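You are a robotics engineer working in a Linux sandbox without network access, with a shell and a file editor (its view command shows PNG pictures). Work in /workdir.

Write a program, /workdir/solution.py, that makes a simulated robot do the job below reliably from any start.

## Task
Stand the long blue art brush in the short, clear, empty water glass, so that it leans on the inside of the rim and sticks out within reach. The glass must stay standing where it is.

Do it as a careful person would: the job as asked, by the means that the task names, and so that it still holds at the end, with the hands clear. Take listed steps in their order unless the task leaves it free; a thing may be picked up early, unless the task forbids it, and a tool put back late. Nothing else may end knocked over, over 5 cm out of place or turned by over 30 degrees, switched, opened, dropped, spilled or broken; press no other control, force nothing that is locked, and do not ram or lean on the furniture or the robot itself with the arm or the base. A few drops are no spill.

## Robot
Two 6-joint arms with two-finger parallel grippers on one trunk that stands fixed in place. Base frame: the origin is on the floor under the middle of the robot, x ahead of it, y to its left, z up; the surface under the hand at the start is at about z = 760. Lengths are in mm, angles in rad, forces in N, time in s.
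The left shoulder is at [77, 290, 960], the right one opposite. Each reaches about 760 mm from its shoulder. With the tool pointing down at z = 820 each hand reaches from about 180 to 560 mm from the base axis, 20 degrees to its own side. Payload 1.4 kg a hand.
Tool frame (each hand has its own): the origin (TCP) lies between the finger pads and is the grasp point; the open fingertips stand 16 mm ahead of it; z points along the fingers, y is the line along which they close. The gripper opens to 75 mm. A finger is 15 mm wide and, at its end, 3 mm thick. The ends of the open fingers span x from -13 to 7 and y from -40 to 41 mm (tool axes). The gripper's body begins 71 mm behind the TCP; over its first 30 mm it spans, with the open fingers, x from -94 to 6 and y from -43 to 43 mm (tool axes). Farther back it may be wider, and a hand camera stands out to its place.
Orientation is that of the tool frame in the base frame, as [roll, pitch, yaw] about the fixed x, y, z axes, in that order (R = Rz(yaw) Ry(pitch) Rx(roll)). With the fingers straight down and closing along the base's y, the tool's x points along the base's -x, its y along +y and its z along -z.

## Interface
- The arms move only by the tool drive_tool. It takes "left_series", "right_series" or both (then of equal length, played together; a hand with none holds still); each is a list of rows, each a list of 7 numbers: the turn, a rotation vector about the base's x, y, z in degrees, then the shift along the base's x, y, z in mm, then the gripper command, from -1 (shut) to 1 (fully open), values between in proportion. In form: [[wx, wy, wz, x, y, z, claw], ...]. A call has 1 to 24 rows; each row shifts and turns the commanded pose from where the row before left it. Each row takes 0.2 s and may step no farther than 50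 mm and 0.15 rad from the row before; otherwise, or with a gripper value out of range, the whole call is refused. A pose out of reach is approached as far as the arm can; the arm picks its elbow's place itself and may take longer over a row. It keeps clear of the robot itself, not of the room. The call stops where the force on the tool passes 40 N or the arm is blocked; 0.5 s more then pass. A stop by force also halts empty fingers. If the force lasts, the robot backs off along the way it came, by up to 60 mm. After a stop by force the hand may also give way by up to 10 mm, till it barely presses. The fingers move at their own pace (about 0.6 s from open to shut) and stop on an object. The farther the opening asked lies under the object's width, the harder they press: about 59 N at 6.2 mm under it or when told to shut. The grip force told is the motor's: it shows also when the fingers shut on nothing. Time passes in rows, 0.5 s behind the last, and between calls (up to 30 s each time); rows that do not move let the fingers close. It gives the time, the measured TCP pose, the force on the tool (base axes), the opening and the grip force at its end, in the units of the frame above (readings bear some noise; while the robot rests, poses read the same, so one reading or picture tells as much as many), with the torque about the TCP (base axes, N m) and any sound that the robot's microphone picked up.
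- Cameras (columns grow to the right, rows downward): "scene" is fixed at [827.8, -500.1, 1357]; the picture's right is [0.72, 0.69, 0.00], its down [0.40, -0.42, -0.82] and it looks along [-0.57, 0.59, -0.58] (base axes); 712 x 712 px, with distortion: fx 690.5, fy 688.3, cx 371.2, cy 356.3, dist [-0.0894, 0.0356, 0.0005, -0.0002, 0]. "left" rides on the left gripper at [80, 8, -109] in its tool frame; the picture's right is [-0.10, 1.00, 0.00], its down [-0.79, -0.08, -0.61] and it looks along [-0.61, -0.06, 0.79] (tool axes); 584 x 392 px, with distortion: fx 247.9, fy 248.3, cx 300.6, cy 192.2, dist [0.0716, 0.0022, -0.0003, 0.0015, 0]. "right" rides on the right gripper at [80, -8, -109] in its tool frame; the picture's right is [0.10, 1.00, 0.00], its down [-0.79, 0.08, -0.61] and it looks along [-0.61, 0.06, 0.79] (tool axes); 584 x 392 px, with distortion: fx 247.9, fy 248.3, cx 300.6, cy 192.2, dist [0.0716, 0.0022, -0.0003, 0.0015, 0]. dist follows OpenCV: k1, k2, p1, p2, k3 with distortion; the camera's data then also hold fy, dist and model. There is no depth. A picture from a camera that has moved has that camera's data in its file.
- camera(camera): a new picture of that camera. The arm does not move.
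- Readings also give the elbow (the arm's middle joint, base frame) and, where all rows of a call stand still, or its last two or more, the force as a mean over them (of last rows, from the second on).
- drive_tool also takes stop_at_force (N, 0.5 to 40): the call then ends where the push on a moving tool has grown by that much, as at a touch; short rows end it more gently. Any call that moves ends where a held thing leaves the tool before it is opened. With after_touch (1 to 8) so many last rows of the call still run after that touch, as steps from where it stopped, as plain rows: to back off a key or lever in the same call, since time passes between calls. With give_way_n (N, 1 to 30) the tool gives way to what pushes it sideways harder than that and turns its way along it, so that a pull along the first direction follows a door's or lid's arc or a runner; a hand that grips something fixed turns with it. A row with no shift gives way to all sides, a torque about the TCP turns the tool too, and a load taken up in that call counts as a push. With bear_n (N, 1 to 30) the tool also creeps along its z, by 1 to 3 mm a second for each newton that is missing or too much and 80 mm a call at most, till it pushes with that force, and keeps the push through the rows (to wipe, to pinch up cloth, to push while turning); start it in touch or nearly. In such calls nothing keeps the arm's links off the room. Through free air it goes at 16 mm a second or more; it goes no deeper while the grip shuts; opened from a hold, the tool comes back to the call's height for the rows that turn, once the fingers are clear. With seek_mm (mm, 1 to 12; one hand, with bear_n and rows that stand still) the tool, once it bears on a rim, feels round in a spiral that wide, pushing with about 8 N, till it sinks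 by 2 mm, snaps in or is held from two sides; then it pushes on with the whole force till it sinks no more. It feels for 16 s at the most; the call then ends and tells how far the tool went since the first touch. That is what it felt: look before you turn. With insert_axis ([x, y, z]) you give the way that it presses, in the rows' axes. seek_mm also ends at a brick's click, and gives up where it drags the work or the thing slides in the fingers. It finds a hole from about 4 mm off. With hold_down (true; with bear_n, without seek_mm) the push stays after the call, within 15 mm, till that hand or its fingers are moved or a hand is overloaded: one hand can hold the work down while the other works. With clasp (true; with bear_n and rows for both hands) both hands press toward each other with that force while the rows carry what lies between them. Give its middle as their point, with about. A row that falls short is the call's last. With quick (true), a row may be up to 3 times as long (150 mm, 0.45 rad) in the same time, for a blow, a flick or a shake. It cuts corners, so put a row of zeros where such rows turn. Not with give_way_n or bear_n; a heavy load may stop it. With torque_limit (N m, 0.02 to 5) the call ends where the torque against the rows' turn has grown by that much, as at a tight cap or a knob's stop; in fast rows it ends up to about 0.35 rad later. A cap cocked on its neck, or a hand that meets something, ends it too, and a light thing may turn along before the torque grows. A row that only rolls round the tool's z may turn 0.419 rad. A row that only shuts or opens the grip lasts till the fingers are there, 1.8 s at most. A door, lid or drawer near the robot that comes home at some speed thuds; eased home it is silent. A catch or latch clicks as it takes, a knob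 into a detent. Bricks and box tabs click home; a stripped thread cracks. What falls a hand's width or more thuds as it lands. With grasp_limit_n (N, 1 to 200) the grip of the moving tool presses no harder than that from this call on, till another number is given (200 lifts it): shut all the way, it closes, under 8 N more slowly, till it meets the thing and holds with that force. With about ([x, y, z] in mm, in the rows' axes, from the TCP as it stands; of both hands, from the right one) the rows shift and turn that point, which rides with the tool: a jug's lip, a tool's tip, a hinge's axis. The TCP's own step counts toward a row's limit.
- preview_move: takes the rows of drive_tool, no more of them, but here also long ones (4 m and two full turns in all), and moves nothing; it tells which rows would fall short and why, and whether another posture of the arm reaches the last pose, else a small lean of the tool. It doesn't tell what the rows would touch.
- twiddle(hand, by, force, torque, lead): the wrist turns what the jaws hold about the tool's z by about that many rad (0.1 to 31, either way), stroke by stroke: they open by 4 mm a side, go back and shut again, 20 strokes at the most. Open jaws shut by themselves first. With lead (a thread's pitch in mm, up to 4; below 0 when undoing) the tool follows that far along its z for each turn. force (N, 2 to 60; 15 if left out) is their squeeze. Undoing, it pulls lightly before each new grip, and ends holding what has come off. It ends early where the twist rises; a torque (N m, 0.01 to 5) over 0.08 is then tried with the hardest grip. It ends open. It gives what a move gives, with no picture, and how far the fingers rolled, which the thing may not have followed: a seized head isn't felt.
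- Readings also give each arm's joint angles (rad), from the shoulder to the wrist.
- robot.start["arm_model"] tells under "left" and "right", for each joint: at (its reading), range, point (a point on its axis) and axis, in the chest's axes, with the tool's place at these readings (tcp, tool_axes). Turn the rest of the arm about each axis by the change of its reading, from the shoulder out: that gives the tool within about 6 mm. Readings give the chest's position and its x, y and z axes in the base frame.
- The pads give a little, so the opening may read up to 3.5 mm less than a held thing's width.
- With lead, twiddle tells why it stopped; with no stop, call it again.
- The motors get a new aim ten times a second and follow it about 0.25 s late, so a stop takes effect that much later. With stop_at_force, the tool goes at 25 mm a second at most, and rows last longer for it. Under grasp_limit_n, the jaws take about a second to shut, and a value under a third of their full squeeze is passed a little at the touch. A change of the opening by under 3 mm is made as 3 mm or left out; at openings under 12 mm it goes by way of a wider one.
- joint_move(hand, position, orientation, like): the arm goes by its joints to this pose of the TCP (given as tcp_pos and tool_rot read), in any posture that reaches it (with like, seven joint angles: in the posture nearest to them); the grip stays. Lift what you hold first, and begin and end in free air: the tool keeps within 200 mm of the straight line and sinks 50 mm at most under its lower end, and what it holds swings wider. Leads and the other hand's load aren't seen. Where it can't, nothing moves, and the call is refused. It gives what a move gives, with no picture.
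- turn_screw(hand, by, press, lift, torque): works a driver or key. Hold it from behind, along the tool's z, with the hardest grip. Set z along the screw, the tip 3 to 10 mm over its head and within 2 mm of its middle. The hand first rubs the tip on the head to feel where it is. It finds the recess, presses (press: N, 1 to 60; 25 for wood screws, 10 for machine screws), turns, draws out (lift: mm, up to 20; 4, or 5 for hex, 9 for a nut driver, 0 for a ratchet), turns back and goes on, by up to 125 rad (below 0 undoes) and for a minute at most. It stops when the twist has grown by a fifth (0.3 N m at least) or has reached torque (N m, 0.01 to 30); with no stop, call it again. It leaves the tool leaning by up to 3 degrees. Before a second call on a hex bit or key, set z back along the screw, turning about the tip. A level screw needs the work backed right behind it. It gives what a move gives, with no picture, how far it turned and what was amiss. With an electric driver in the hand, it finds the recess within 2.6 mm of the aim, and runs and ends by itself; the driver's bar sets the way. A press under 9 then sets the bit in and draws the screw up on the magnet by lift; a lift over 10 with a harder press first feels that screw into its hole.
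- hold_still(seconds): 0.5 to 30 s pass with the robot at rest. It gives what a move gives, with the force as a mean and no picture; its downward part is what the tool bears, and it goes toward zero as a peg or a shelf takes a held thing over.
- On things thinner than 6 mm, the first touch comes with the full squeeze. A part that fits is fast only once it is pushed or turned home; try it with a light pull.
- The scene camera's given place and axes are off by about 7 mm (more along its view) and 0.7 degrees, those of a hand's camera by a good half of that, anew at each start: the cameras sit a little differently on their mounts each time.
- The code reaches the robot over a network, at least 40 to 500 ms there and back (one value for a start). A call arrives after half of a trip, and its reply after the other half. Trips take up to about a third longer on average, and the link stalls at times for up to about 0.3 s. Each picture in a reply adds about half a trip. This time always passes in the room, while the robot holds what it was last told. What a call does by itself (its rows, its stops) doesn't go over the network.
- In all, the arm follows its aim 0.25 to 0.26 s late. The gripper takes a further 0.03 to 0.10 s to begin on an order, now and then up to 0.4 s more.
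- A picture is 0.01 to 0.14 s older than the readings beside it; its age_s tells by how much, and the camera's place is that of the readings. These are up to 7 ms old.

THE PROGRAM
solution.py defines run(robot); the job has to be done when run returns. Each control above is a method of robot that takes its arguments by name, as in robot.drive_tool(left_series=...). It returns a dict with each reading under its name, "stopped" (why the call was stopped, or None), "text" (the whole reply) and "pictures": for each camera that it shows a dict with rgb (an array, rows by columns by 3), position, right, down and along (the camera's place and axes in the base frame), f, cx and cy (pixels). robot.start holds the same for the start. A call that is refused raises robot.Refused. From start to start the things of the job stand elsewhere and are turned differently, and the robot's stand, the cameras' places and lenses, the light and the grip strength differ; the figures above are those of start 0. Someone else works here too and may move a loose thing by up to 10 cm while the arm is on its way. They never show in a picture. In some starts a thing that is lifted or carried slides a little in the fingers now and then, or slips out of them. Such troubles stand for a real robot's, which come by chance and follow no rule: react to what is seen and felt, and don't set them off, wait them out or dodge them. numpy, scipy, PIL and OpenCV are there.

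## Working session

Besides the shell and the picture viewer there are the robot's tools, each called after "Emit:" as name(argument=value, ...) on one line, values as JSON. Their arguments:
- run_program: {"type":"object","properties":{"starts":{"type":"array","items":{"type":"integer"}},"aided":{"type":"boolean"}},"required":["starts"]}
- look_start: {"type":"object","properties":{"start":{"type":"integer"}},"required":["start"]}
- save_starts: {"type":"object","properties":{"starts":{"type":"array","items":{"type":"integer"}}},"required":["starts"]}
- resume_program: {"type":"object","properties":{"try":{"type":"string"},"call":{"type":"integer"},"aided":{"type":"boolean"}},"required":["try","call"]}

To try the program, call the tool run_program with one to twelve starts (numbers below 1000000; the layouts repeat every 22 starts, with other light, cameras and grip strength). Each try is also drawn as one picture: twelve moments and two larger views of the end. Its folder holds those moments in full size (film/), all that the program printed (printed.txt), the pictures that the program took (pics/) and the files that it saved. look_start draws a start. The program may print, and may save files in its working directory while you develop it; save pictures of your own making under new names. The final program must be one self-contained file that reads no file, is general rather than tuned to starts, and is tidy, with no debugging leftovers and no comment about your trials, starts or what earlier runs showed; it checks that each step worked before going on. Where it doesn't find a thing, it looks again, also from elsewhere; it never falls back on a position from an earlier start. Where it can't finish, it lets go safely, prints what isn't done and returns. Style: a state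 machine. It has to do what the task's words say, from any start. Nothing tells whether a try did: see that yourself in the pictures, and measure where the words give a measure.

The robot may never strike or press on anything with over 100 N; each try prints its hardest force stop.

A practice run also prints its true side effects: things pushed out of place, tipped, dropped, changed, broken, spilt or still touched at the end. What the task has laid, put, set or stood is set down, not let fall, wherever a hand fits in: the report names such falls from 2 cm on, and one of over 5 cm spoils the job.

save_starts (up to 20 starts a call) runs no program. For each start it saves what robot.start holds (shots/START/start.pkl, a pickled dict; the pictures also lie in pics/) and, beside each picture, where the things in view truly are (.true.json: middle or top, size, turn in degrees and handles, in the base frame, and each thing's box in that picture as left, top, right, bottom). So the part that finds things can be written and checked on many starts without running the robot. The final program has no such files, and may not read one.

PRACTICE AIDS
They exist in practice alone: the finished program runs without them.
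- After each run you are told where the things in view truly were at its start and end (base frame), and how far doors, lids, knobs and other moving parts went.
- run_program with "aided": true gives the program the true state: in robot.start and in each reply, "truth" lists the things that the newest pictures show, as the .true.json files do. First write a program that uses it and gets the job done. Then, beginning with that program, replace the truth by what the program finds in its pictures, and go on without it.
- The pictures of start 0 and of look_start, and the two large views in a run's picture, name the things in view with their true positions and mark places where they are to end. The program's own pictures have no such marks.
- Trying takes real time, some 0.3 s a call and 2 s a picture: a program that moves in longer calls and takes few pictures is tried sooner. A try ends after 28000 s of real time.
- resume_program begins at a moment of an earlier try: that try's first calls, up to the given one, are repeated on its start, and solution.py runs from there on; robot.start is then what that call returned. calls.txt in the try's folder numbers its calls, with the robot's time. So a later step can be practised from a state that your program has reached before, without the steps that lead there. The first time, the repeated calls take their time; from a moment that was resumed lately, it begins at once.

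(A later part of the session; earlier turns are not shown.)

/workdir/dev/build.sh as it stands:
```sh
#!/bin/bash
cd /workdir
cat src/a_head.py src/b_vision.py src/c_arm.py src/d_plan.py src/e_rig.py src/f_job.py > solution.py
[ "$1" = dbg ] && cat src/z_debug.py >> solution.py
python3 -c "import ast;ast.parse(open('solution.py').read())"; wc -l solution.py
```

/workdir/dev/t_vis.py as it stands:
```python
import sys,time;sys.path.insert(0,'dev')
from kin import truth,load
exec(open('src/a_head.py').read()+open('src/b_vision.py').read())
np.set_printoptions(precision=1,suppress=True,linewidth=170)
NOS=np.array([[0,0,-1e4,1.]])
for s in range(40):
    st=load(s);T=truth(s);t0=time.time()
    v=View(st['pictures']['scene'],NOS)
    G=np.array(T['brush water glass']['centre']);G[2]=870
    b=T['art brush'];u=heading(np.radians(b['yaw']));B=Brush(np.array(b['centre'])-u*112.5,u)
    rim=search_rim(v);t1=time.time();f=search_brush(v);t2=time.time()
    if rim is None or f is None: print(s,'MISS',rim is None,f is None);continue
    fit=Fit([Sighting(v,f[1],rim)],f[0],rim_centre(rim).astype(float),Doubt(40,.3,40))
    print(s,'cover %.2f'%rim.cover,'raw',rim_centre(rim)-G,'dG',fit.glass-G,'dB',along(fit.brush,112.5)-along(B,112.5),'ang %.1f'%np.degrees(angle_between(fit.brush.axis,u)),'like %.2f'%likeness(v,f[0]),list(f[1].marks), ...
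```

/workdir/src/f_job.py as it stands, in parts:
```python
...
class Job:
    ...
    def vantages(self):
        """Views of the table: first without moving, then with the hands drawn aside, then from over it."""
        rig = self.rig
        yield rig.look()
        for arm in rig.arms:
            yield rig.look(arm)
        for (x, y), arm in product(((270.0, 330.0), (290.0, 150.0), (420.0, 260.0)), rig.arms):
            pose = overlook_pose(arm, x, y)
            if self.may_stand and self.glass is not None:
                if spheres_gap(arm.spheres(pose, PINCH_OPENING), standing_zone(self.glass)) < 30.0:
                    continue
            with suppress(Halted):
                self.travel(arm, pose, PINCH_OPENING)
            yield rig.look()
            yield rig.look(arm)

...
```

```bash
cd /workdir && sed -i 's/(420.0, 260.0)), rig.arms/(370.0, 260.0)), rig.arms/' src/f_job.py && python3 dev/t_vis.py | cut -c1-170 | awk 'NR<=40' && dev/build.sh dbg
```

```text
0 cover 0.95 raw [2.9 2.6 0. ] dG [8.5 0.8 0. ] dB [ 9.6  0.3 -1.2] ang 1.3 like 0.94 [0.0, 166.0] mis 1.6 t 0.8 0.1 0.0
1 cover 1.00 raw [18.4 -8.4  0. ] dG [ 5.5 -5.2  0. ] dB [ 4.4 -4.7 -0.8] ang 0.5 like 0.90 [0.0, 166.0] mis 1.3 t 0.6 0.1 0.0
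2 MISS True False
3 cover 0.92 raw [-2.6  2.5  0. ] dG [1.4 0.7 0. ] dB [ 1.1  3.3 -1. ] ang 0.4 like 0.95 [0.0, 166.0] mis 0.9 t 0.7 0.1 0.0
4 cover 1.00 raw [-8.7  3.   0. ] dG [-3.6  0.4  0. ] dB [-5.3 -0.6 -0.2] ang 0.3 like 0.98 [0.0, 166.0] mis 0.7 t 0.7 0.1 0.0
5 cover 0.80 raw [-7.9 -5.7  0. ] dG [ 4.  -2.2  0. ] dB [ 2.1 -0.2 -0.9] ang 0.3 like 0.94 [0.0, 166.0] mis 1.3 t 0.7 0.1 0.0
6 cover 1.00 raw [ 7.7 -7.5  0. ] dG [ 1.  -2.5  0. ] dB [-0.9 -5.3 -1.2] ang 0.6 like 0.94 [0.0, 166.0] mis 1.5 t 0.6 0.1 0.0
7 cover 0.95 raw [-3.5  4.6  0. ] dG [ 7.6 -0.5  0. ] dB [ 7.2 -0.7 -1.3] ang 0.7 like 0.97 [0.0, 166.0] mis 1.1 t 0.6 0.1 0.0
8 cover 0.77 raw [-12.1  -2.2   0. ] dG [2.6 7.1 0. ] dB [ 2.2  7.3 -1.1] ang 1.0 like 0.96 [0.0, 166.0] mis 1.4 t 0.8 0.1 0.0
9 cover 1.00 raw [ 4.7 -5.5  0. ] dG [ 3.8 -3.6  0. ] dB [ 3.3 -5.3 -1.1] ang 0.3 like 0.93 [0.0, 166.0] mis 1.0 t 0.7 0.1 0.0
10 cover 0.89 raw [4.7 4.6 0. ] dG [3.9 7.4 0. ] dB [ 3.3  5.  -0.5] ang 0.6 like 0.95 [0.0, 166.0] mis 0.7 t 0.7 0.1 0.0
11 cover 0.53 raw [  3.1 -19.    0. ] dG [0.5 6.5 0. ] dB [-4.   4.  -1.6] ang 1.0 like 0.98 [0.0, 166.0] mis 1.6 t 0.8 0.1 0.0
12 cover 0.95 raw [  4.5 -13.1   0. ] dG [ -0.6 -11.3   0. ] dB [-3.5 -9.3 -0.5] ang 2.0 like 0.98 [0.0, 166.0] mis 0.5 t 0.8 0.1 0.0
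13 cover 0.64 raw [4.  0.8 0. ] dG [7.9 0.7 0. ] dB [ 5.8  2.3 -0.7] ang 1.2 like 0.95 [0.0, 166.0] mis 0.4 t 0.6 0.0 0.0
14 cover 0.98 raw [ 1.4 -3.3  0. ] dG [-3.4  4.8  0. ] dB [-2.8  5.7 -0.4] ang 0.4 like 0.96 [0.0, 166.0] mis 1.3 t 0.7 0.1 0.0
15 cover 0.94 raw [-11.7  -0.3   0. ] dG [ 3.2 -1.   0. ] dB [-0.2  0.1 -1.1] ang 1.1 like 0.94 [0.0, 166.0] mis 1.3 t 0.6 0.0 0.0
16 cover 0.94 raw [-4.8 -8.2  0. ] dG [10.1  1.1  0. ] dB [ 9.9  0.4 -1.1] ang 0.3 like 0.98 [0.0, 166.0] mis 1.0 t 0.7 0.0 0.0
17 cover 0.97 raw [ 3.2 -5.6  0. ] dG [ 2.1 -1.1  0. ] dB [-1.5 -0.8 -1.2] ang 1.3 like 0.93 [0.0, 166.0] mis 1.5 t 0.5 0.0 0.0
18 cover 0.56 raw [-1.4  0.3  0. ] dG [-4.7  2.2  0. ] dB [-5.3  3.3 -1. ] ang 1.0 like 0.93 [0.0, 166.0] mis 1.1 t 0.6 0.0 0.0
19 cover 0.70 raw [-29.2   9.1   0. ] dG [-7.  12.8  0. ] dB [-7.4 13.4 -0.8] ang 1.8 like 0.98 [0.0, 166.0] mis 1.3 t 0.7 0.0 0.0
20 cover 1.00 raw [21.2  1.7  0. ] dG [16.7  0.2  0. ] dB [17.4 -0.9 -0.7] ang 0.8 like 0.95 [0.0, 166.0] mis 0.6 t 0.5 0.0 0.0
21 cover 0.78 raw [14.1 -8.1  0. ] dG [21.  -6.9  0. ] dB [19.1 -7.1 -0.4] ang 0.3 like 0.99 [0.0, 166.0] mis 0.5 t 0.7 0.0 0.0
22 cover 0.98 raw [-0.5 -2.3  0. ] dG [ 3.5 -1.9  0. ] dB [ 1.6 -3.  -1.2] ang 1.0 like 0.94 [0.0, 166.0] mis 1.7 t 0.6 0.0 0.0
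23 cover 0.80 raw [ 3.6 -2.6  0. ] dG [ 6.4 -0.6  0. ] dB [ 5.3 -0.5 -0.6] ang 0.7 like 0.95 [0.0, 166.0] mis 0.6 t 0.5 0.0 0.0
24 cover 0.98 raw [ 8.6 -3.4  0. ] dG [ 2.6 -1.1  0. ] dB [ 2.7 -2.6 -1.1] ang 1.3 like 0.96 [0.0, 166.0] mis 1.1 t 0.5 0.0 0.0
25 cover 0.75 raw [6.  4.6 0. ] dG [-1.2  4.4  0. ] dB [-1.4  5.8 -0.1] ang 0.7 like 0.98 [0.0, 166.0] mis 0.7 t 0.6 0.0 0.0
26 cover 0.89 raw [-6.1 -2.4  0. ] dG [-2.9 -0.8  0. ] dB [-2.8 -3.2 -1.1] ang 0.2 like 0.94 [0.0, 166.0] mis 1.1 t 0.6 0.0 0.0
27 cover 0.98 raw [-2.3 -7.4  0. ] dG [ 6.  -2.4  0. ] dB [ 6.  -3.4 -1.1] ang 0.7 like 0.98 [0.0, 166.0] mis 1.1 t 0.5 0.0 0.0
28 cover 0.95 raw [-10.9   9.7   0. ] dG [-7.9  8.5  0. ] dB [-10.7   6.8  -1.2] ang 1.9 like 0.95 [0.0, 166.0] mis 1.4 t 0.5 0.0 0.0
29 cover 1.00 raw [ 8.7 -6.9  0. ] dG [ 2.8 -7.2  0. ] dB [ 0.6 -7.5 -1.2] ang 1.0 like 0.94 [0.0, 166.0] mis 1.3 t 0.5 0.0 0.0
30 cover 1.00 raw [-23.7   1.1   0. ] dG [-8.6 10.1  0. ] dB [-7.   9.2 -1.1] ang 0.9 like 0.96 [0.0, 166.0] mis 1.9 t 0.6 0.0 0.0
31 cover 0.80 raw [23.  29.4  0. ] dG [-2.6 10.3  0. ] dB [-4.   7.2 -1.1] ang 1.1 like 0.92 [0.0, 166.0] mis 1.6 t 0.7 0.1 0.0
32 cover 0.62 raw [ 1.9 -3.2  0. ] dG [ -0.4 -25.    0. ] dB [  4.5 -22.3  -0.3] ang 0.9 like 0.98 [0.0, 166.0] mis 2.1 t 0.7 0.0 0.0
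33 cover 0.86 raw [-8.7 -7.5  0. ] dG [-2.1 -3.1  0. ] dB [-3.2 -4.7 -1.1] ang 1.1 like 0.94 [0.0, 166.0] mis 1.3 t 0.6 0.0 0.0
34 cover 0.92 raw [ 2.5 -9.6  0. ] dG [  2.7 -12.4   0. ] dB [  1.1 -11.5  -0.5] ang 0.2 like 0.94 [0.0, 166.0] mis 0.6 t 0.7 0.0 0.0
35 cover 0.62 raw [-8.2  4.4  0. ] dG [-4.2  2.9  0. ] dB [-2.4  4.6 -0.9] ang 1.5 like 0.96 [0.0, 166.0] mis 0.9 t 0.7 0.0 0.0
36 cover 0.73 raw [7.1 0.2 0. ] dG [0.6 0.2 0. ] dB [ 1.  -0.3 -1.2] ang 0.6 like 0.95 [0.0, 166.0] mis 1.0 t 0.6 0.0 0.0
37 cover 0.91 raw [8.6 3.  0. ] dG [4.7 5.3 0. ] dB [ 5.6  6.2 -1.2] ang 0.7 like 0.92 [0.0, 166.0] mis 1.4 t 0.6 0.0 0.0
38 cover 0.77 raw [-2.   6.7  0. ] dG [-3.4  7.2  0. ] dB [-5.2  8.6 -0.8] ang 0.5 like 0.95 [0.0, 166.0] mis 0.9 t 0.7 0.0 0.0
39 cover 0.98 raw [-11.8  11.8   0. ] dG [1.8 6.8 0. ] dB [-1.9  7.6 -1.2] ang 1.2 like 0.97 [0.0, 166.0] mis 1.4 t 0.5 0.0 0.0
1490 solution.py
```

Emit:
run_program(starts=[0,1,2,3,6,7,10,11], aided=true)

```text
start 0: the program ran to its end; ended at 54 s after 41 calls; force stops 0; side effects: none; picture: runs/006_start0/film.png
truly, at the start (base frame, mm): art brush middle [565.0, 149.0, 765.0], turned -13.0 degrees; water jar top [344.0, -184.0, 769.0], turned 98.0 degrees; brush water glass middle [344.0, -184.0, 815.0], turned 98.0 degrees; pink dye pad lid middle [447.0, -315.0, 778.0], turned -111.0 degrees; pink dye ink pad middle [447.0, -315.0, 773.0], turned -111.0 degrees; coral dye pad lid middle [433.0, -353.0, 778.0], turned -111.0 degrees; yellow blending tool middle [322.0, -399.0, 796.0], turned -135.0 degrees; coral dye ink pad middle [433.0, -353.0, 773.0], turned -111.0 degrees; orange card flap middle [573.0, -255.0, 768.0], turned to -0.0 degrees (shut 0.0, open 178.0); pink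 blending tool middle [371.0, -449.0, 796.0], turned -135.0 degrees; wooden stamp middle [233.0, -453.0, 772.0], turned -127.0 degrees; orange greeting card middle [593.0, -293.0, 767.0], turned -156.0 degrees; yellow pigment pad lid middle [531.0, -415.0, 815.0], turned -164.0 degrees; yellow pigment ink pad middle [531.0, -415.0, 809.0], turned -164.0 degrees; red pigment pad lid middle [533.0, -414.0, 797.0], turned -159.0 degrees; wooden stamp middle [290.0, -488.0, 772.0], turned -141.0 degrees
truly, at the end (base frame, mm): art brush middle [325.0, -167.0, 868.0], turned -41.0 degrees; water jar top [344.0, -184.0, 769.0], turned 98.0 degrees; yellow blending tool middle [322.0, -399.0, 796.0], turned -135.0 degrees; coral dye pad lid middle [433.0, -353.0, 778.0], turned -111.0 degrees; pink blending tool middle [371.0, -449.0, 796.0], turned -135.0 degrees; pink dye pad lid middle [447.0, -315.0, 778.0], turned -111.0 degrees; coral dye ink pad middle [433.0, -353.0, 773.0], turned -111.0 degrees; brush water glass middle [344.0, -184.0, 815.0], turned 98.0 degrees; pink dye ink pad middle [447.0, -315.0, 773.0], turned -111.0 degrees; yellow pigment pad lid middle [531.0, -415.0, 815.0], turned -164.0 degrees; yellow pigment ink pad middle [531.0, -415.0, 809.0], turned -164.0 degrees; white blending tool middle [423.0, -496.0, 796.0], turned -135.0 degrees; red pigment pad lid middle [533.0, -414.0, 797.0], turned -159.0 degrees; red pigment ink pad middle [533.0, -414.0, 791.0], turned -159.0 degrees; green pigment pad lid middle [534.0, -411.0, 779.0], turned -157.0 degrees; wooden stamp middle [290.0, -488.0, 772.0], turned -141.0 degrees
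truly, parts that move: orange card flap turns from 0 (shut) to 178 (open) degrees: -0 at the start, -0 to -0 on the way, -0 at the end
 14.4 13.8] pinch in tool [11.7 -2.1 23.4] axis [-80.9  -7.9  58.3] lean 18.4 az -39
       TRUE [327.0, -168.0, 894.0] -42.0 92 [225.0, 9.0, 10.0] [785.0, 1002.0] [344.0, -184.0] rel err [ 0.1 -0.9 -0.5]
   #33 left rows 3 t 44.4 p [ 340.3 -148.1  915.2] lag [-0.7 -1.7  8.1] F [-3.8, 3.0, 2.1] w 5.1  
   #34 left rows 2 t 45.4 p [ 340.2 -147.   912.3] lag [-0.1 -1.7  7.9] F [0.2, 0.5, 1.6] w 5.1  
     seen [('#35', 'hand', ([0, 166], [0.0, 166.0], 175), 0.81), ('#36', 'scene', ([0, 164], [0.0, 166.0], 139), 0.94)]
     FIT mis 0.8 mid [ 336.4 -176.5  877.7] d [0.3 0.2 0.5] dang 0.0 glass [ 351.1 -189.8] corr [(array([ 0.1,  1.3, -0.3]), array([ 0.9,  3.9, -5. ])), (array([-0.2, -0.2,  0.2]), array([-0.8, -2. , -1.8]))]
       depth/astray/tip/rim [98.7  1.3 10.1 11.5] pinch in tool [11.9 -2.4 22.9] axis [-80.9  -7.9  58.3] lean 18.8 az -39
       TRUE [330.0, -170.0, 878.0] -42.0 92 [225.0, 9.0, 10.0] [770.0, 986.0] [344.0, -184.0] rel err [-0.7 -0.7 -0.3]
release
   #37 left rows 10 t 49.3 p [ 338.4 -145.9  909.1] lag [-1.9 -0.6  4.7] F [-4.3, 2.0, 0.5] w 60.2  
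   #38 left rows 10 t 51.8 p [368.5 -85.8 945.5] lag [ -1.1  -0.5 -10.9] F [-1.3, -0.9, -1.4] w 60.2  
   #39 left rows 7 t 54.0 p [407.5 -14.5 995.9] lag [-2.8  0.1  1.5] F [-8.2, 0.7, -1.2] w 60.2  
verify
     seen [('#40', 'scene', ([0, 166], [], 147), 0.95), ('#41', 'hand', ([7, 166], [], 179), 0.81)]
     FIT mis 1.0 mid [ 332.9 -175.1  868. ] d [-18.1  14.8 -13.5] dang 27.6 glass [ 352.1 -191.4] corr [(array([-0.1, -0.2,  0.2]), array([ 0. , -3.2, -2.8])), (array([ 0.1,  1.4, -0.7]), array([ 1.1,  2.5, -5. ]))]
       depth/astray/tip/rim [101.7   2.3  -0.4   2.4] pinch in tool [ 19.2   6.4 198.7] axis [-77.9 -24.2  57.9] lean 27.6 az -38
       TRUE [325.0, -167.0, 868.0] -41.0 90 [225.0, 9.0, 10.0] [767.0, 969.0] [344.0, -184.0] rel err [-0.2 -0.6 -0. ]
     seen [('#40', 'scene', ([0, 163], [0.0, 166.0], 147), 0.95), ('#41', 'hand', ([6, 165], [166.0], 177), 0.81)]
     FIT mis 1.0 mid [ 332.1 -174.5  869.2] d [-18.9  15.3 -12.3] dang 27.4 glass [ 351.8 -191.3] corr [(array([-0.1, -0.2,  0.2]), array([ 0.1, -3.3, -1.7])), (array([ 0.1,  1.5, -0.8]), array([ 1. ,  2.5, -5. ]))]
       depth/astray/tip/rim [100.7   1.7   0.6   2.4] pinch in tool [ 20.4   7.  197.9] axis [-77.9 -23.9  58. ] lean 27.4 az -38
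       TRUE [325.0, -167.0, 868.0] -41.0 90 [225.0, 9.0, 10.0] [767.0, 969.0] [344.0, -184.0] rel err [-0.7 -0.2  1.2]
finish
Done: the brush stands in the glass and leans on the rim.

start 1: the program ran to its end; ended at 75 s after 63 calls; force stops 0; side effects: none; picture: runs/006_start1/film.png
truly, at the start (base frame, mm): art brush middle [493.0, 49.0, 765.0], turned 127.0 degrees; brush water glass middle [409.0, -7.0, 815.0], turned -176.0 degrees; pink dye pad lid middle [483.0, -280.0, 778.0], turned -111.0 degrees; pink dye ink pad middle [483.0, -280.0, 773.0], turned -111.0 degrees; yellow blending tool middle [357.0, -364.0, 796.0], turned -135.0 degrees; coral dye pad lid middle [468.0, -318.0, 778.0], turned -111.0 degrees; coral dye ink pad middle [468.0, -318.0, 773.0], turned -111.0 degrees; orange card flap middle [608.0, -219.0, 768.0], turned to -0.0 degrees (shut 0.0, open 178.0); pink blending tool middle [407.0, -414.0, 796.0], turned -135.0 degrees; orange greeting card middle [629.0, -258.0, 767.0], turned -156.0 degrees; yellow pigment pad lid middle [567.0, -380.0, 815.0], turned -164.0 degrees; yellow pigment ink pad middle [567.0, -380.0, 809.0], turned -164.0 degrees; red pigment pad lid middle [569.0, -379.0, 797.0], turned -159.0 degrees; red pigment ink pad middle [569.0, -379.0, 791.0], turned -159.0 degrees; green pigment pad lid middle [569.0, -375.0, 779.0], turned -157.0 degrees; green pigment ink pad middle [569.0, -375.0, 773.0], turned -157.0 degrees
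truly, at the end (base frame, mm): art brush middle [384.0, 4.0, 869.0], turned 151.0 degrees; water jar top [409.0, -6.0, 769.0], turned -173.0 degrees; brush water glass middle [409.0, -6.0, 815.0], turned -173.0 degrees; pink dye pad lid middle [483.0, -280.0, 778.0], turned -111.0 degrees; pink dye ink pad middle [483.0, -280.0, 773.0], turned -111.0 degrees; orange card flap middle [608.0, -219.0, 768.0], turned to -0.0 degrees (shut 0.0, open 178.0); coral dye pad lid middle [468.0, -318.0, 778.0], turned -111.0 degrees; coral dye ink pad middle [468.0, -318.0, 773.0], turned -111.0 degrees; orange greeting card middle [629.0, -258.0, 767.0], turned -156.0 degrees; glass craft mat middle [702.0, -210.0, 763.0], turned -135.0 degrees; green pigment ink pad middle [569.0, -375.0, 773.0], turned -157.0 degrees; pale pink greeting card front middle [700.0, -284.0, 771.0], turned to -0.0 degrees (shut 0.0, open 178.0); yellow blending tool middle [357.0, -364.0, 796.0], turned -135.0 degrees; dragonfly greeting card front middle [739.0, -175.0, 771.0], turned to -0.0 degrees (shut 0.0, open 178.0); dragonfly greeting card middle [739.0, -175.0, 769.0], turned -130.0 degrees; wooden stamp middle [269.0, -417.0, 772.0], turned -127.0 degrees
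truly, parts that move: orange card flap turns from 0 (shut) to 178 (open) degrees: -0 at the start, -0 to -0 on the way, -0 at the end; pale pink greeting card front turns from 0 (shut) to 178 (open) degrees: -0 at the start, -0 to -0 on the way, -0 at the end; dragonfly greeting card front turns from 0 (shut) to 178 (open) degrees: -0 at the start, -0 to -0 on the way, -0 at the end; leaf folder flap turns from 0 (shut) to 178 (open) degrees: -0 at the start, -0 to -0 on the way, -0 at the end
tool [ 55.  -10.5 154.6] axis [ 81.1  11.5 -57.4] lean 19.5 az 153
       TRUE [384.0, 4.0, 869.0] 151.0 85 [225.0, 9.0, 10.0] [767.0, 970.0] [409.0, -6.0] rel err [1.4 0.5 6.5]
     seen [('#62', 'scene', ([27, 166], [0.0, 166.0], 129), 0.98), ('#63', 'hand', ([10, 166], [0.0], 135), 0.8)]
     FIT mis 4.2 mid [396.6   9.2 877.5] d [-18.9  14.1  -4. ] dang 20.0 glass [420.7  -1.6] corr [(array([ 0.4, -0.2, -0.1]), array([ 0.3,  5.2, 14.5])), (array([-1.1,  2. , -5.5]), array([-0.2, -4.6,  2.4]))]
       depth/astray/tip/rim [98.2  4.9 14.4  5. ] pinch in tool [ 56.8 -10.3 153.6] axis [ 80.9  12.5 -57.4] lean 20.0 az 153
       TRUE [384.0, 4.0, 869.0] 151.0 85 [225.0, 9.0, 10.0] [767.0, 970.0] [409.0, -6.0] rel err [0.9 0.8 8.5]
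     seen [('#62', 'scene', ([27, 166], [0.0, 166.0], 129), 0.98), ('#63', 'hand', ([10, 166], [166.0], 135), 0.8)]
     FIT mis 4.6 mid [397.1   9.2 875.5] d [-18.3  14.1  -6. ] dang 19.5 glass [420.8  -1.3] corr [(array([ 0.5, -0.2, -0.1]), array([ 0.1,  5.1, 14.3])), (array([-1.4,  2.2, -5.9]), array([-0.1, -4.1,  4.7]))]
       depth/astray/tip/rim [100.5   5.2  14.8   4.8] pinch in tool [ 55.  -10.5 154.6] axis [ 81.1  11.5 -57.4] lean 19.5 az 153
       TRUE [384.0, 4.0, 869.0] 151.0 85 [225.0, 9.0, 10.0] [767.0, 970.0] [409.0, -6.0] rel err [1.4 0.5 6.5]
     seen [('#62', 'scene', ([27, 166], [0.0], 129), 0.98), ('#63', 'hand', ([10, 166], [0.0, 166.0], 135), 0.8)]
     FIT mis 4.4 mid [395.    9.9 877.2] d [-20.5  14.8  -4.3] dang 20.6 glass [419.9  -1.2] corr [(array([ 0.4, -0.1, -0.1]), array([ 0. ,  5.4, 12.9])), (array([-1.2,  1.8, -4.8]), array([ 0.2, -4.4,  4.6]))]
       depth/astray/tip/rim [98.1  5.2 14.2  4.1] pinch in tool [ 56.7  -8.3 153.5] axis [ 80.8  13.5 -57.4] lean 20.6 az 153
       TRUE [384.0, 4.0, 869.0] 151.0 85 [225.0, 9.0, 10.0] [767.0, 970.0] [409.0, -6.0] rel err [0.  1.  8.2]
     seen [('#62', 'scene', ([27, 166], [166.0], 129), 0.98), ('#63', 'hand', ([10, 166], [0.0, 166.0], 135), 0.8)]
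     FIT mis 1.6 mid [396.    5.4 869.5] d [-19.4  10.3 -12. ] dang 25.0 glass [419.3  -4.7] corr [(array([ 0.4,  0.3, -0.1]), array([2.6, 2.9, 8.2])), (array([-1.6, -0.7, -1.3]), array([-1.9, -3.1,  7. ]))]
       depth/astray/tip/rim [102.4   0.9   4.3   3.1] pinch in tool [ 51.9  -7.6 161.3] axis [ 79.8  21.1 -56.5] lean 25.0 az 155
       TRUE [384.0, 4.0, 869.0] 151.0 85 [225.0, 9.0, 10.0] [767.0, 970.0] [409.0, -6.0] rel err [1.7 0.  0.5]
finish
Done: the brush stands in the glass and leans on the rim.

start 2: the program ran to its end; ended at 98 s after 69 calls; force stops 0; side effects: none; picture: runs/006_start2/film.png
truly, at the start (base frame, mm): art brush middle [540.0, 71.0, 765.0], turned -132.0 degrees; water jar top [440.0, -148.0, 769.0], turned -110.0 degrees; brush water glass middle [440.0, -148.0, 815.0], turned -110.0 degrees; pink dye pad lid middle [518.0, -315.0, 778.0], turned -111.0 degrees; yellow blending tool middle [392.0, -400.0, 796.0], turned -135.0 degrees; pink dye ink pad middle [518.0, -315.0, 773.0], turned -111.0 degrees; coral dye pad lid middle [503.0, -354.0, 778.0], turned -111.0 degrees; coral dye ink pad middle [503.0, -354.0, 773.0], turned -111.0 degrees; pink blending tool middle [442.0, -449.0, 796.0], turned -135.0 degrees; wooden stamp middle [304.0, -453.0, 772.0], turned -127.0 degrees; orange card flap middle [643.0, -255.0, 768.0], turned to -0.0 degrees (shut 0.0, open 178.0); wooden stamp middle [361.0, -488.0, 772.0], turned -141.0 degrees; yellow pigment pad lid middle [602.0, -416.0, 815.0], turned -164.0 degrees; yellow pigment ink pad middle [602.0, -416.0, 809.0], turned -164.0 degrees; red pigment pad lid middle [604.0, -414.0, 797.0], turned -159.0 degrees; red pigment ink pad middle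 [604.0, -414.0, 791.0], turned -159.0 degrees
truly, at the end (base frame, mm): art brush middle [413.0, -148.0, 869.0], turned 178.0 degrees; water jar top [440.0, -148.0, 769.0], turned -110.0 degrees; brush water glass middle [440.0, -148.0, 815.0], turned -110.0 degrees; yellow blending tool middle [392.0, -400.0, 796.0], turned -135.0 degrees; pink dye pad lid middle [518.0, -315.0, 778.0], turned -111.0 degrees; pink dye ink pad middle [518.0, -315.0, 773.0], turned -111.0 degrees; coral dye pad lid middle [503.0, -354.0, 778.0], turned -111.0 degrees; coral dye ink pad middle [503.0, -354.0, 773.0], turned -111.0 degrees; pink blending tool middle [442.0, -449.0, 796.0], turned -135.0 degrees; wooden stamp middle [304.0, -453.0, 772.0], turned -127.0 degrees; wooden stamp middle [361.0, -488.0, 772.0], turned -141.0 degrees; orange card flap middle [643.0, -255.0, 768.0], turned to -0.0 degrees (shut 0.0, open 178.0); yellow pigment pad lid middle [602.0, -416.0, 815.0], turned -164.0 degrees; yellow pigment ink pad middle [602.0, -416.0, 809.0], turned -164.0 degrees; red pigment pad lid middle [604.0, -414.0, 797.0], turned -159.0 degrees; red pigment ink pad middle [604.0, -414.0, 791.0], turned -159.0 degrees
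truly, parts that move: orange card flap turns from 0 (shut) to 178 (open) degrees: -0 at the start, -0 to -0 on the way, -0 at the end; dragonfly greeting card front turns from 0 (shut) to 178 (open) degrees: -0 at the start, -0 to -0 on the way, -0 at the end
0.1, -8.8])), (array([ 0.1,  0.3, -0.3]), array([-2.6, -0.6, -0. ]))]
       depth/astray/tip/rim [78.1  4.  19.  18.4] pinch in tool [ 6.7 -5.7 22.4] axis [ 96.7   4.1 -25.1] lean 12.5 az 176
       TRUE [423.0, -152.0, 899.0] 177.0 93 [225.0, 9.0, 10.0] [788.0, 1010.0] [440.0, -148.0] rel err [0.2 1.1 2.8]
   #62 right rows 4 t 87.5 p [ 411.7 -168.4  930.5] lag [ 0.6 -1.6  5.9] F [-0.3, -0.8, 3.8] w 7.3  
     seen [('#63', 'hand', ([4, 156], [0.0], 119), 0.59), ('#64', 'scene', ([9, 158], [0.0], 74), 0.56)]
     FIT mis 1.5 mid [ 415.8 -146.4  885.2] d [-1.2 -0.6  3.8] dang 0.2 glass [ 430.7 -146.4] corr [(array([0.6, 2. , 1.5]), array([ 5.1,  0.9, -9.2])), (array([ 0.2,  0.3, -0.3]), array([-2.8, -1.3,  0.1]))]
       depth/astray/tip/rim [94.6  1.1 16.9 17.3] pinch in tool [10.4 -5.8 20.9] axis [ 96.8   4.3 -24.9] lean 12.7 az 176
       TRUE [426.0, -149.0, 878.0] 177.0 93 [225.0, 9.0, 10.0] [768.0, 989.0] [440.0, -148.0] rel err [-0.8  1.   7.2]
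release
   #65 right rows 10 t 92.6 p [ 411.1 -168.1  927.3] lag [ 0.  -1.3  2.7] F [2.0, -1.1, 0.5] w 60.1  
   #66 right rows 10 t 95.2 p [ 405.3 -243.5  956.7] lag [-0.4  0.5  3.9] F [-0.3, 1.5, 1.3] w 60.1  
   #67 right rows 7 t 97.4 p [ 360.7 -208.8 1019.8] lag [-0.7 -2.  -1.9] F [3.0, -2.9, -0.6] w 60.1  
verify
     seen [('#68', 'scene', ([18, 162], [], 79), 0.56), ('#69', 'hand', ([26, 140], [], 95), 0.56)]
     FIT mis 1.6 mid [ 404.7 -146.1  864.2] d [-26.    0.2 -17.3] dang 26.6 glass [ 429.7 -146. ] corr [(array([ 0.1,  0.3, -0.3]), array([-2.8, -0.5, -0.7])), (array([0.6, 2.4, 1.7]), array([ 5.1,  0.3, -7.9]))]
       depth/astray/tip/rim [106.4   1.7   1.1   0.7] pinch in tool [-92.6  -5.2  91. ] axis [ 94.1 -22.4 -25.2] lean 26.6 az 179
       TRUE [413.0, -148.0, 869.0] 178.0 95 [225.0, 9.0, 10.0] [767.0, 970.0] [440.0, -148.0] rel err [ 1.9 -0.1 -4.8]
     seen [('#68', 'scene', ([22, 166], [0.0, 166.0], 79), 0.56), ('#69', 'hand', ([16, 165], [0.0, 166.0], 95), 0.56)]
     FIT mis 3.5 mid [ 400.2 -153.5  870. ] d [-30.4  -7.1 -11.5] dang 26.3 glass [ 428.3 -154. ] corr [(array([ 0. , -0.1, -0.6]), array([-6.3, -1.9,  3.3])), (array([-0.1,  4. ,  0.5]), array([ 9.4,  1.8, -1.2]))]
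       depth/astray/tip/rim [100.9   3.4   4.4   0.6] pinch in tool [-87.5  -7.7  84.4] axis [ 95.5 -21.5 -20.6] lean 26.3 az 173
       TRUE [413.0, -148.0, 869.0] 178.0 95 [225.0, 9.0, 10.0] [767.0, 970.0] [440.0, -148.0] rel err [-1.1  0.5  1. ]
finish
Done: the brush stands in the glass and leans on the rim.

start 3: the program ran to its end; ended at 70 s after 51 calls; force stops 0; side effects: none; picture: runs/006_start3/film.png
truly, at the start (base frame, mm): art brush middle [627.0, 128.0, 765.0], turned -142.0 degrees; water jar top [455.0, 6.0, 769.0], turned 116.0 degrees; brush water glass middle [455.0, 6.0, 815.0], turned 116.0 degrees; pink dye pad lid middle [483.0, -280.0, 778.0], turned -111.0 degrees; pink dye ink pad middle [483.0, -280.0, 773.0], turned -111.0 degrees; yellow blending tool middle [357.0, -364.0, 796.0], turned -135.0 degrees; coral dye pad lid middle [468.0, -318.0, 778.0], turned -111.0 degrees; coral dye ink pad middle [468.0, -318.0, 773.0], turned -111.0 degrees; pink blending tool middle [407.0, -414.0, 796.0], turned -135.0 degrees; orange card flap middle [608.0, -219.0, 768.0], turned to -0.0 degrees (shut 0.0, open 178.0)
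truly, at the end (base frame, mm): art brush middle [437.0, 27.0, 869.0], turned 146.0 degrees; water jar top [455.0, 6.0, 769.0], turned 116.0 degrees; brush water glass middle [455.0, 6.0, 815.0], turned 116.0 degrees; pink dye pad lid middle [483.0, -280.0, 778.0], turned -111.0 degrees; pink dye ink pad middle [483.0, -280.0, 773.0], turned -111.0 degrees; coral dye pad lid middle [468.0, -318.0, 778.0], turned -111.0 degrees; coral dye ink pad middle [468.0, -318.0, 773.0], turned -111.0 degrees
truly, parts that move: orange card flap turns from 0 (shut) to 178 (open) degrees: -0 at the start, -0 to -0 on the way, -0 at the end; pale pink greeting card front turns from 0 (shut) to 178 (open) degrees: -0 at the start, -0 to -0 on the way, -0 at the end; leaf folder flap turns from 0 (shut) to 178 (open) degrees: -0 at the start, -0 to -0 on the way, -0 at the end; flower folder flap turns from 0 (shut) to 178 (open) degrees: -0 at the start, -0 to -0 on the way, -0 at the end; dragonfly greeting card front turns from 0 (shut) to 178 (open) degrees: -0 at the start, -0 to -0 on the way, -0 at the end; peach card blank front turns from 0 (shut) to 178 (open) degrees: 2.4 at the start, 2.4 to 2.4 on the way, 2.4 at the end
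112.4] axis [ 83.   34.8 -43.6] lean 27.2 az 146
       TRUE [437.0, 27.0, 869.0] 146.0 103 [225.0, 9.0, 10.0] [766.0, 972.0] [455.0, 6.0] rel err [-0.2 -1.2  0.5]
     seen [('#50', 'scene', ([3, 166], [0.0, 166.0], 154), 0.95), ('#51', 'hand', ([26, 165], [0.0], 116), 0.75)]
     FIT mis 4.5 mid [439.2  22.6 869.9] d [-17.2  15.1 -11.6] dang 27.2 glass [457.5   2.7] corr [(array([ 0. , -0.4,  0.3]), array([ 0.3, -3.3, -1.4])), (array([-0.9,  2.2, -3.6]), array([2.2, 3.1, 8.4]))]
       depth/astray/tip/rim [100.1   6.6   0.5   1.7] pinch in tool [-13.  -55.5 111.6] axis [ 82.9  34.8 -43.7] lean 27.2 az 146
       TRUE [437.0, 27.0, 869.0] 146.0 103 [225.0, 9.0, 10.0] [766.0, 972.0] [455.0, 6.0] rel err [-0.2 -1.1  0.9]
     seen [('#50', 'scene', ([3, 166], [0.0, 166.0], 154), 0.95), ('#51', 'hand', ([26, 165], [166.0], 116), 0.75)]
     FIT mis 1.2 mid [439.3  25.1 867.7] d [-17.1  17.5 -13.8] dang 26.9 glass [456.6   6. ] corr [(array([-0.2, -0.2, -0. ]), array([ 0. ,  0.8, -1.1])), (array([ 0.2,  1.3, -2.4]), array([ 1.4, -1.7,  1.5]))]
       depth/astray/tip/rim [102.7   5.9   0.2   1.8] pinch in tool [-15.9 -55.1 109.6] axis [ 82.8  33.9 -44.6] lean 26.9 az 145
       TRUE [437.0, 27.0, 869.0] 146.0 103 [225.0, 9.0, 10.0] [766.0, 972.0] [455.0, 6.0] rel err [ 0.6 -1.9 -1.3]
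     seen [('#50', 'scene', ([3, 166], [0.0], 154), 0.95), ('#51', 'hand', ([26, 165], [0.0, 166.0], 116), 0.75)]
     FIT mis 4.0 mid [439.   21.  871.5] d [-17.4  13.5 -10. ] dang 27.6 glass [458.2   0.7] corr [(array([ 0.1, -0.4,  0.4]), array([ 1.4, -4.5, -2.9])), (array([-1. ,  2.1, -4.4]), array([1. , 4.4, 8.3]))]
       depth/astray/tip/rim [98.2  6.4  1.   1.5] pinch in tool [-11.2 -55.5 112.5] axis [ 82.6  35.4 -43.8] lean 27.6 az 146
       TRUE [437.0, 27.0, 869.0] 146.0 103 [225.0, 9.0, 10.0] [766.0, 972.0] [455.0, 6.0] rel err [-1.2 -0.6  2.5]
     seen [('#50', 'scene', ([3, 166], [166.0], 154), 0.95), ('#51', 'hand', ([26, 165], [0.0, 166.0], 116), 0.75)]
     FIT mis 4.5 mid [439.5  21.8 869.5] d [-16.9  14.3 -12. ] dang 27.2 glass [457.6   2. ] corr [(array([ 0. , -0.4,  0.3]), array([ 0.4, -3.7, -1.3])), (array([-0.9,  2.3, -3.9]), array([2.1, 3.6, 9. ]))]
       depth/astray/tip/rim [100.6   6.6   0.5   1.6] pinch in tool [-13.1 -55.9 112.4] axis [ 83.   34.8 -43.6] lean 27.2 az 146
       TRUE [437.0, 27.0, 869.0] 146.0 103 [225.0, 9.0, 10.0] [766.0, 972.0] [455.0, 6.0] rel err [-0.2 -1.2  0.5]
finish
Done: the brush stands in the glass and leans on the rim.

start 6: the program ran to its end; ended at 64 s after 41 calls; force stops 0; side effects: none; picture: runs/006_start6/film.png
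truly, at the start (base frame, mm): art brush middle [482.0, 1.0, 765.0], turned -4.0 degrees; brush water glass middle [397.0, -212.0, 815.0], turned -32.0 degrees; yellow blending tool middle [357.0, -435.0, 796.0], turned -135.0 degrees; pink dye pad lid middle [483.0, -351.0, 778.0], turned -111.0 degrees; coral dye pad lid middle [468.0, -389.0, 778.0], turned -111.0 degrees; pink dye ink pad middle [483.0, -351.0, 773.0], turned -111.0 degrees; coral dye ink pad middle [468.0, -389.0, 773.0], turned -111.0 degrees; pink blending tool middle [407.0, -484.0, 796.0], turned -135.0 degrees; wooden stamp middle [269.0, -488.0, 772.0], turned -127.0 degrees; wooden stamp middle [325.0, -523.0, 772.0], turned -141.0 degrees; yellow pigment pad lid middle [567.0, -451.0, 815.0], turned -164.0 degrees; yellow pigment ink pad middle [567.0, -451.0, 809.0], turned -164.0 degrees; white blending tool middle [458.0, -532.0, 796.0], turned -135.0 degrees; orange card flap middle [608.0, -290.0, 768.0], turned to -0.0 degrees (shut 0.0, open 178.0); red pigment ink pad middle [569.0, -450.0, 791.0], turned -159.0 degrees; green pigment ink pad middle [569.0, -446.0, 773.0], turned -157.0 degrees
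truly, at the end (base frame, mm): art brush middle [370.0, -210.0, 868.0], turned -2.0 degrees; water jar top [397.0, -212.0, 769.0], turned -32.0 degrees; yellow blending tool middle [357.0, -435.0, 796.0], turned -135.0 degrees; brush water glass middle [397.0, -212.0, 815.0], turned -32.0 degrees; pink blending tool middle [407.0, -484.0, 796.0], turned -135.0 degrees; coral dye pad lid middle [468.0, -389.0, 778.0], turned -111.0 degrees; pink dye pad lid middle [483.0, -351.0, 778.0], turned -111.0 degrees; coral dye ink pad middle [468.0, -389.0, 773.0], turned -111.0 degrees; wooden stamp middle [269.0, -488.0, 772.0], turned -127.0 degrees; pink dye ink pad middle [483.0, -351.0, 773.0], turned -111.0 degrees; wooden stamp middle [325.0, -523.0, 772.0], turned -141.0 degrees; white blending tool middle [458.0, -532.0, 796.0], turned -135.0 degrees; yellow pigment pad lid middle [567.0, -451.0, 815.0], turned -164.0 degrees; yellow pigment ink pad middle [567.0, -451.0, 809.0], turned -164.0 degrees; red pigment pad lid middle [569.0, -450.0, 797.0], turned -159.0 degrees; red pigment ink pad middle [569.0, -450.0, 791.0], turned -159.0 degrees
truly, parts that move: orange card flap turns from 0 (shut) to 178 (open) degrees: -0 at the start, -0 to -0 on the way, -0 at the end; dragonfly greeting card front turns from 0 (shut) to 178 (open) degrees: -0 at the start, -0 to -0 on the way, -0 at the end; leaf folder flap turns from 0 (shut) to 178 (open) degrees: -0 at the start, -0 to -0 on the way, -0 at the end; flower folder flap turns from 0 (shut) to 178 (open) degrees: -0 at the start, -0 to -0 on the way, -0 at the end; pale pink greeting card front turns from 0 (shut) to 178 (open) degrees: -0 at the start, -0 to -0 on the way, -0 at the end
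6])), (array([ 0.4,  0.4, -0.1]), array([-1.5,  2.4,  4.5]))]
       depth/astray/tip/rim [79.   2.2 16.9 19.7] pinch in tool [ 3.4  8.1 13.2] axis [-82.5  -7.2  56.1] lean 13.9 az -10
       TRUE [380.0, -212.0, 901.0] -3.0 94 [225.0, 9.0, 10.0] [791.0, 1012.0] [397.0, -212.0] rel err [ 0.6  1.2 -0.7]
   #34 right rows 4 t 53.5 p [ 357.8 -216.5  928.9] lag [ 0.8 -0.7  5.4] F [-1.5, 0.0, 3.0] w 4.9  
     seen [('#35', 'hand', ([5, 165], [0.0, 166.0], 110), 0.66), ('#36', 'scene', ([0, 166], [0.0, 166.0], 119), 0.97)]
     FIT mis 0.9 mid [ 381.  -208.4  881.1] d [ 0.  -0.1 -0.5] dang 0.1 glass [ 396.4 -211.1] corr [(array([ 1.2, -0.4, -1.4]), array([ 0.1, -3.1, -2.1])), (array([ 0.4,  0.4, -0.1]), array([-1. ,  2.3,  3.9]))]
       depth/astray/tip/rim [98.2  0.1 15.4 15.8] pinch in tool [ 2.9  8.  13.4] axis [-82.5  -7.4  56. ] lean 13.8 az -10
       TRUE [382.0, -210.0, 882.0] -2.0 94 [225.0, 9.0, 10.0] [772.0, 993.0] [397.0, -212.0] rel err [-0.4  0.7 -0.9]
release
   #37 right rows 10 t 58.1 p [ 357.5 -216.4  928.1] lag [ 0.5 -0.6  4.6] F [-0.8, 0.3, 1.1] w 60.1  
   #38 right rows 10 t 60.8 p [ 326.7 -275.9  969.5] lag [-0.5  1.2 -3.7] F [-0.7, 0.1, -2.3] w 60.1  
   #39 right rows 7 t 63.1 p [ 313.5 -356.3 1012.5] lag [0.5 1.2 1.2] F [-0.5, 4.1, 0.0] w 60.1  
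verify
     seen [('#40', 'scene', ([0, 166], [], 160), 0.97), ('#41', 'hand', ([0, 166], [], 113), 0.59)]
     FIT mis 1.5 mid [ 373.9 -207.8  866.7] d [-22.5   3.3 -14.8] dang 28.8 glass [ 400.6 -210.6] corr [(array([ 0.4,  0.3, -0.1]), array([1.1, 2.3, 5. ])), (array([ 1.3, -0.4, -0.8]), array([ 0.5, -2.8,  0.1]))]
       depth/astray/tip/rim [101.9   1.3  -0.9   0.1] pinch in tool [  2.3 -34.2 184.1] axis [-77.6  18.7  60.2] lean 28.8 az -6
       TRUE [370.0, -210.0, 868.0] -2.0 97 [225.0, 9.0, 10.0] [767.0, 969.0] [397.0, -212.0] rel err [ 0.3  0.7 -1.3]
     seen [('#40', 'scene', ([0, 166], [0.0, 166.0], 160), 0.97), ('#41', 'hand', ([0, 166], [0.0, 166.0], 112), 0.59)]
     FIT mis 1.5 mid [ 374.  -207.9  866.6] d [-22.4   3.3 -14.9] dang 28.7 glass [ 400.6 -210.6] corr [(array([ 0.4,  0.3, -0.1]), array([1. , 2.3, 5.1])), (array([ 1.3, -0.3, -0.7]), array([ 0.6, -2.8,  0.2]))]
       depth/astray/tip/rim [102.1   1.3  -0.8   0. ] pinch in tool [  2.3 -34.1 184.2] axis [-77.7  18.6  60.2] lean 28.7 az -6
       TRUE [370.0, -210.0, 868.0] -2.0 97 [225.0, 9.0, 10.0] [767.0, 969.0] [397.0, -212.0] rel err [ 0.4  0.7 -1.4]
finish
Done: the brush stands in the glass and leans on the rim.

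start 7: the program ran to its end; ended at 65 s after 47 calls; force stops 0; side effects: none; picture: runs/006_start7/film.png
truly, at the start (base frame, mm): art brush middle [421.0, 107.0, 765.0], turned 51.0 degrees; water jar top [371.0, -42.0, 769.0], turned 37.0 degrees; brush water glass middle [371.0, -42.0, 815.0], turned 37.0 degrees; pink dye pad lid middle [412.0, -280.0, 778.0], turned -111.0 degrees; pink dye ink pad middle [412.0, -280.0, 773.0], turned -111.0 degrees; coral dye pad lid middle [397.0, -318.0, 778.0], turned -111.0 degrees; coral dye ink pad middle [397.0, -318.0, 773.0], turned -111.0 degrees; yellow blending tool middle [286.0, -364.0, 796.0], turned -135.0 degrees; orange card flap middle [537.0, -219.0, 768.0], turned to -0.0 degrees (shut 0.0, open 178.0); orange greeting card middle [558.0, -258.0, 767.0], turned -156.0 degrees; pink blending tool middle [336.0, -414.0, 796.0], turned -135.0 degrees; yellow pigment pad lid middle [496.0, -380.0, 815.0], turned -164.0 degrees; yellow pigment ink pad middle [496.0, -380.0, 809.0], turned -164.0 degrees; red pigment pad lid middle [498.0, -379.0, 797.0], turned -159.0 degrees; red pigment ink pad middle [498.0, -379.0, 791.0], turned -159.0 degrees; green pigment pad lid middle [499.0, -375.0, 779.0], turned -157.0 degrees
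truly, at the end (base frame, mm): art brush middle [349.0, -58.0, 868.0], turned -141.0 degrees; water jar top [371.0, -42.0, 769.0], turned 37.0 degrees; orange card flap middle [537.0, -219.0, 768.0], turned to -0.0 degrees (shut 0.0, open 178.0); brush water glass middle [371.0, -42.0, 815.0], turned 37.0 degrees; pink dye pad lid middle [412.0, -280.0, 778.0], turned -111.0 degrees; pink dye ink pad middle [412.0, -280.0, 773.0], turned -111.0 degrees; glass craft mat middle [631.0, -210.0, 763.0], turned -135.0 degrees; dragonfly greeting card front middle [669.0, -175.0, 771.0], turned to -0.0 degrees (shut 0.0, open 178.0); dragonfly greeting card middle [668.0, -175.0, 769.0], turned -130.0 degrees; flower folder flap middle [773.0, -60.0, 774.0], turned to -0.0 degrees (shut 0.0, open 178.0); flower embossing folder middle [773.0, -60.0, 772.0], turned -113.0 degrees; leaf folder flap middle [775.0, -12.0, 769.0], turned to -0.0 degrees (shut 0.0, open 178.0); leaf embossing folder middle [775.0, -12.0, 767.0], turned -104.0 degrees; flower folder sleeve middle [803.0, -72.0, 773.0], turned -113.0 degrees; leaf folder sleeve middle [806.0, -20.0, 768.0], turned -104.0 degrees
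truly, parts that move: orange card flap turns from 0 (shut) to 178 (open) degrees: -0 at the start, -0 to -0 on the way, -0 at the end; pale pink greeting card front turns from 0 (shut) to 178 (open) degrees: -0 at the start, -0 to -0 on the way, -0 at the end; dragonfly greeting card front turns from 0 (shut) to 178 (open) degrees: -0 at the start, -0 to -0 on the way, -0 at the end; flower folder flap turns from 0 (shut) to 178 (open) degrees: -0 at the start, -0 to -0 on the way, -0 at the end; leaf folder flap turns from 0 (shut) to 178 (open) degrees: -0 at the start, -0 to -0 on the way, -0 at the end; peach card blank front turns from 0 (shut) to 178 (open) degrees: 2.4 at the start, 2.4 to 2.4 on the way, 2.4 at the end
.7]), array([-0.5,  2.3, -3.8])), (array([-0.3, -0.4,  0.2]), array([-1.3, -1.9, -5. ]))]
       depth/astray/tip/rim [79.9  2.2 19.6 16.4] pinch in tool [27.1 10.1 16.1] axis [-99.9   3.4   0.5] lean 14.0 az -155
       TRUE [354.0, -52.0, 899.0] -150.0 98 [225.0, 9.0, 10.0] [788.0, 1010.0] [371.0, -42.0] rel err [0.1 0.3 0.2]
   #40 left rows 4 t 55.0 p [337.7 -44.3 943.2] lag [ 0.3 -1.   3.6] F [-0.7, 0.3, 2.4] w 6.7  
     seen [('#41', 'hand', ([16, 160], [0.0], 123), 0.7), ('#42', 'scene', ([0, 149], [0.0], 160), 0.92)]
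     FIT mis 3.1 mid [362.9 -53.8 881.7] d [-0.2 -0.1  2. ] dang 0.2 glass [377.7 -46.5] corr [(array([-3.1,  1.6, -0.8]), array([-1.8,  2.5,  0.7])), (array([-0.1, -0.3,  0.2]), array([-1.1, -2.1, -6.9]))]
       depth/astray/tip/rim [97.5  0.7 16.  15.1] pinch in tool [25.2 10.6 16.1] axis [-99.9   3.6   0.8] lean 14.0 az -154
       TRUE [357.0, -49.0, 880.0] -149.0 98 [225.0, 9.0, 10.0] [769.0, 991.0] [371.0, -42.0] rel err [-0.8 -0.2  1.7]
release
   #43 left rows 10 t 60.1 p [337.4 -43.9 942.1] lag [ 0.  -0.6  2.5] F [-0.7, -0.7, 1.2] w 59.7  
   #44 left rows 10 t 62.7 p [339.7  34.2 955.1] lag [ 2.7 -2.1 -0.6] F [2.0, -1.5, -2.2] w 59.7  
   #45 left rows 7 t 64.8 p [350.1 116.  988.7] lag [-1.  -0.6 -5.1] F [0.4, -0.2, -1.8] w 59.7  
verify
     seen [('#46', 'scene', ([7, 165], [], 176), 0.91), ('#47', 'hand', ([0, 166], [], 137), 0.67)]
     FIT mis 1.1 mid [358.6 -61.2 867.5] d [-19.2 -14.7 -14. ] dang 28.4 glass [379.9 -45.6] corr [(array([-0.2, -0.4,  0.1]), array([ 1. , -1.8, -5. ])), (array([-2.2,  2.1, -1.2]), array([ 0.1,  2.9, -5.6]))]
       depth/astray/tip/rim [101.4   1.4  -0.6   0.9] pinch in tool [ 62.3 -23.2 196.4] axis [-97.  -15.7  18.7] lean 28.4 az -144
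       TRUE [349.0, -58.0, 868.0] -141.0 102 [225.0, 9.0, 10.0] [766.0, 970.0] [371.0, -42.0] rel err [ 0.7  0.4 -0.5]
     seen [('#46', 'scene', ([12, 164], [0.0, 166.0], 177), 0.91), ('#47', 'hand', ([5, 165], [0.0, 166.0], 136), 0.67)]
     FIT mis 2.8 mid [356.3 -61.5 869.6] d [-21.4 -15.  -11.9] dang 26.3 glass [378.3 -45. ] corr [(array([-0. , -0.8,  0.2]), array([-1.1, -2.8, -1. ])), (array([-3.2,  3.4, -2.1]), array([ 2. ,  4.4, -3. ]))]
       depth/astray/tip/rim [101.3   2.7   3.9   1. ] pinch in tool [ 59.6 -22.6 197. ] axis [-97.5 -10.   19.9] lean 26.3 az -138
       TRUE [349.0, -58.0, 868.0] -141.0 102 [225.0, 9.0, 10.0] [766.0, 970.0] [371.0, -42.0] rel err [-0.  -0.5  1.6]
finish
Done: the brush stands in the glass and leans on the rim.

start 10: the program ran to its end; ended at 82 s after 52 calls; force stops 0; side effects: none; picture: runs/006_start10/film.png
truly, at the start (base frame, mm): art brush middle [506.0, 103.0, 765.0], turned -79.0 degrees; water jar top [386.0, -115.0, 769.0], turned -49.0 degrees; brush water glass middle [386.0, -115.0, 815.0], turned -49.0 degrees; yellow blending tool middle [357.0, -364.0, 796.0], turned -135.0 degrees; pink dye pad lid middle [483.0, -280.0, 778.0], turned -111.0 degrees; pink dye ink pad middle [483.0, -280.0, 773.0], turned -111.0 degrees; coral dye pad lid middle [468.0, -318.0, 778.0], turned -111.0 degrees; coral dye ink pad middle [468.0, -318.0, 773.0], turned -111.0 degrees; pink blending tool middle [407.0, -414.0, 796.0], turned -135.0 degrees; wooden stamp middle [269.0, -417.0, 772.0], turned -127.0 degrees; orange card flap middle [608.0, -219.0, 768.0], turned to -0.0 degrees (shut 0.0, open 178.0); wooden stamp middle [325.0, -453.0, 772.0], turned -141.0 degrees; yellow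 pigment pad lid middle [567.0, -380.0, 815.0], turned -164.0 degrees; yellow pigment ink pad middle [567.0, -380.0, 809.0], turned -164.0 degrees; red pigment pad lid middle [569.0, -379.0, 797.0], turned -159.0 degrees; red pigment ink pad middle [569.0, -379.0, 791.0], turned -159.0 degrees
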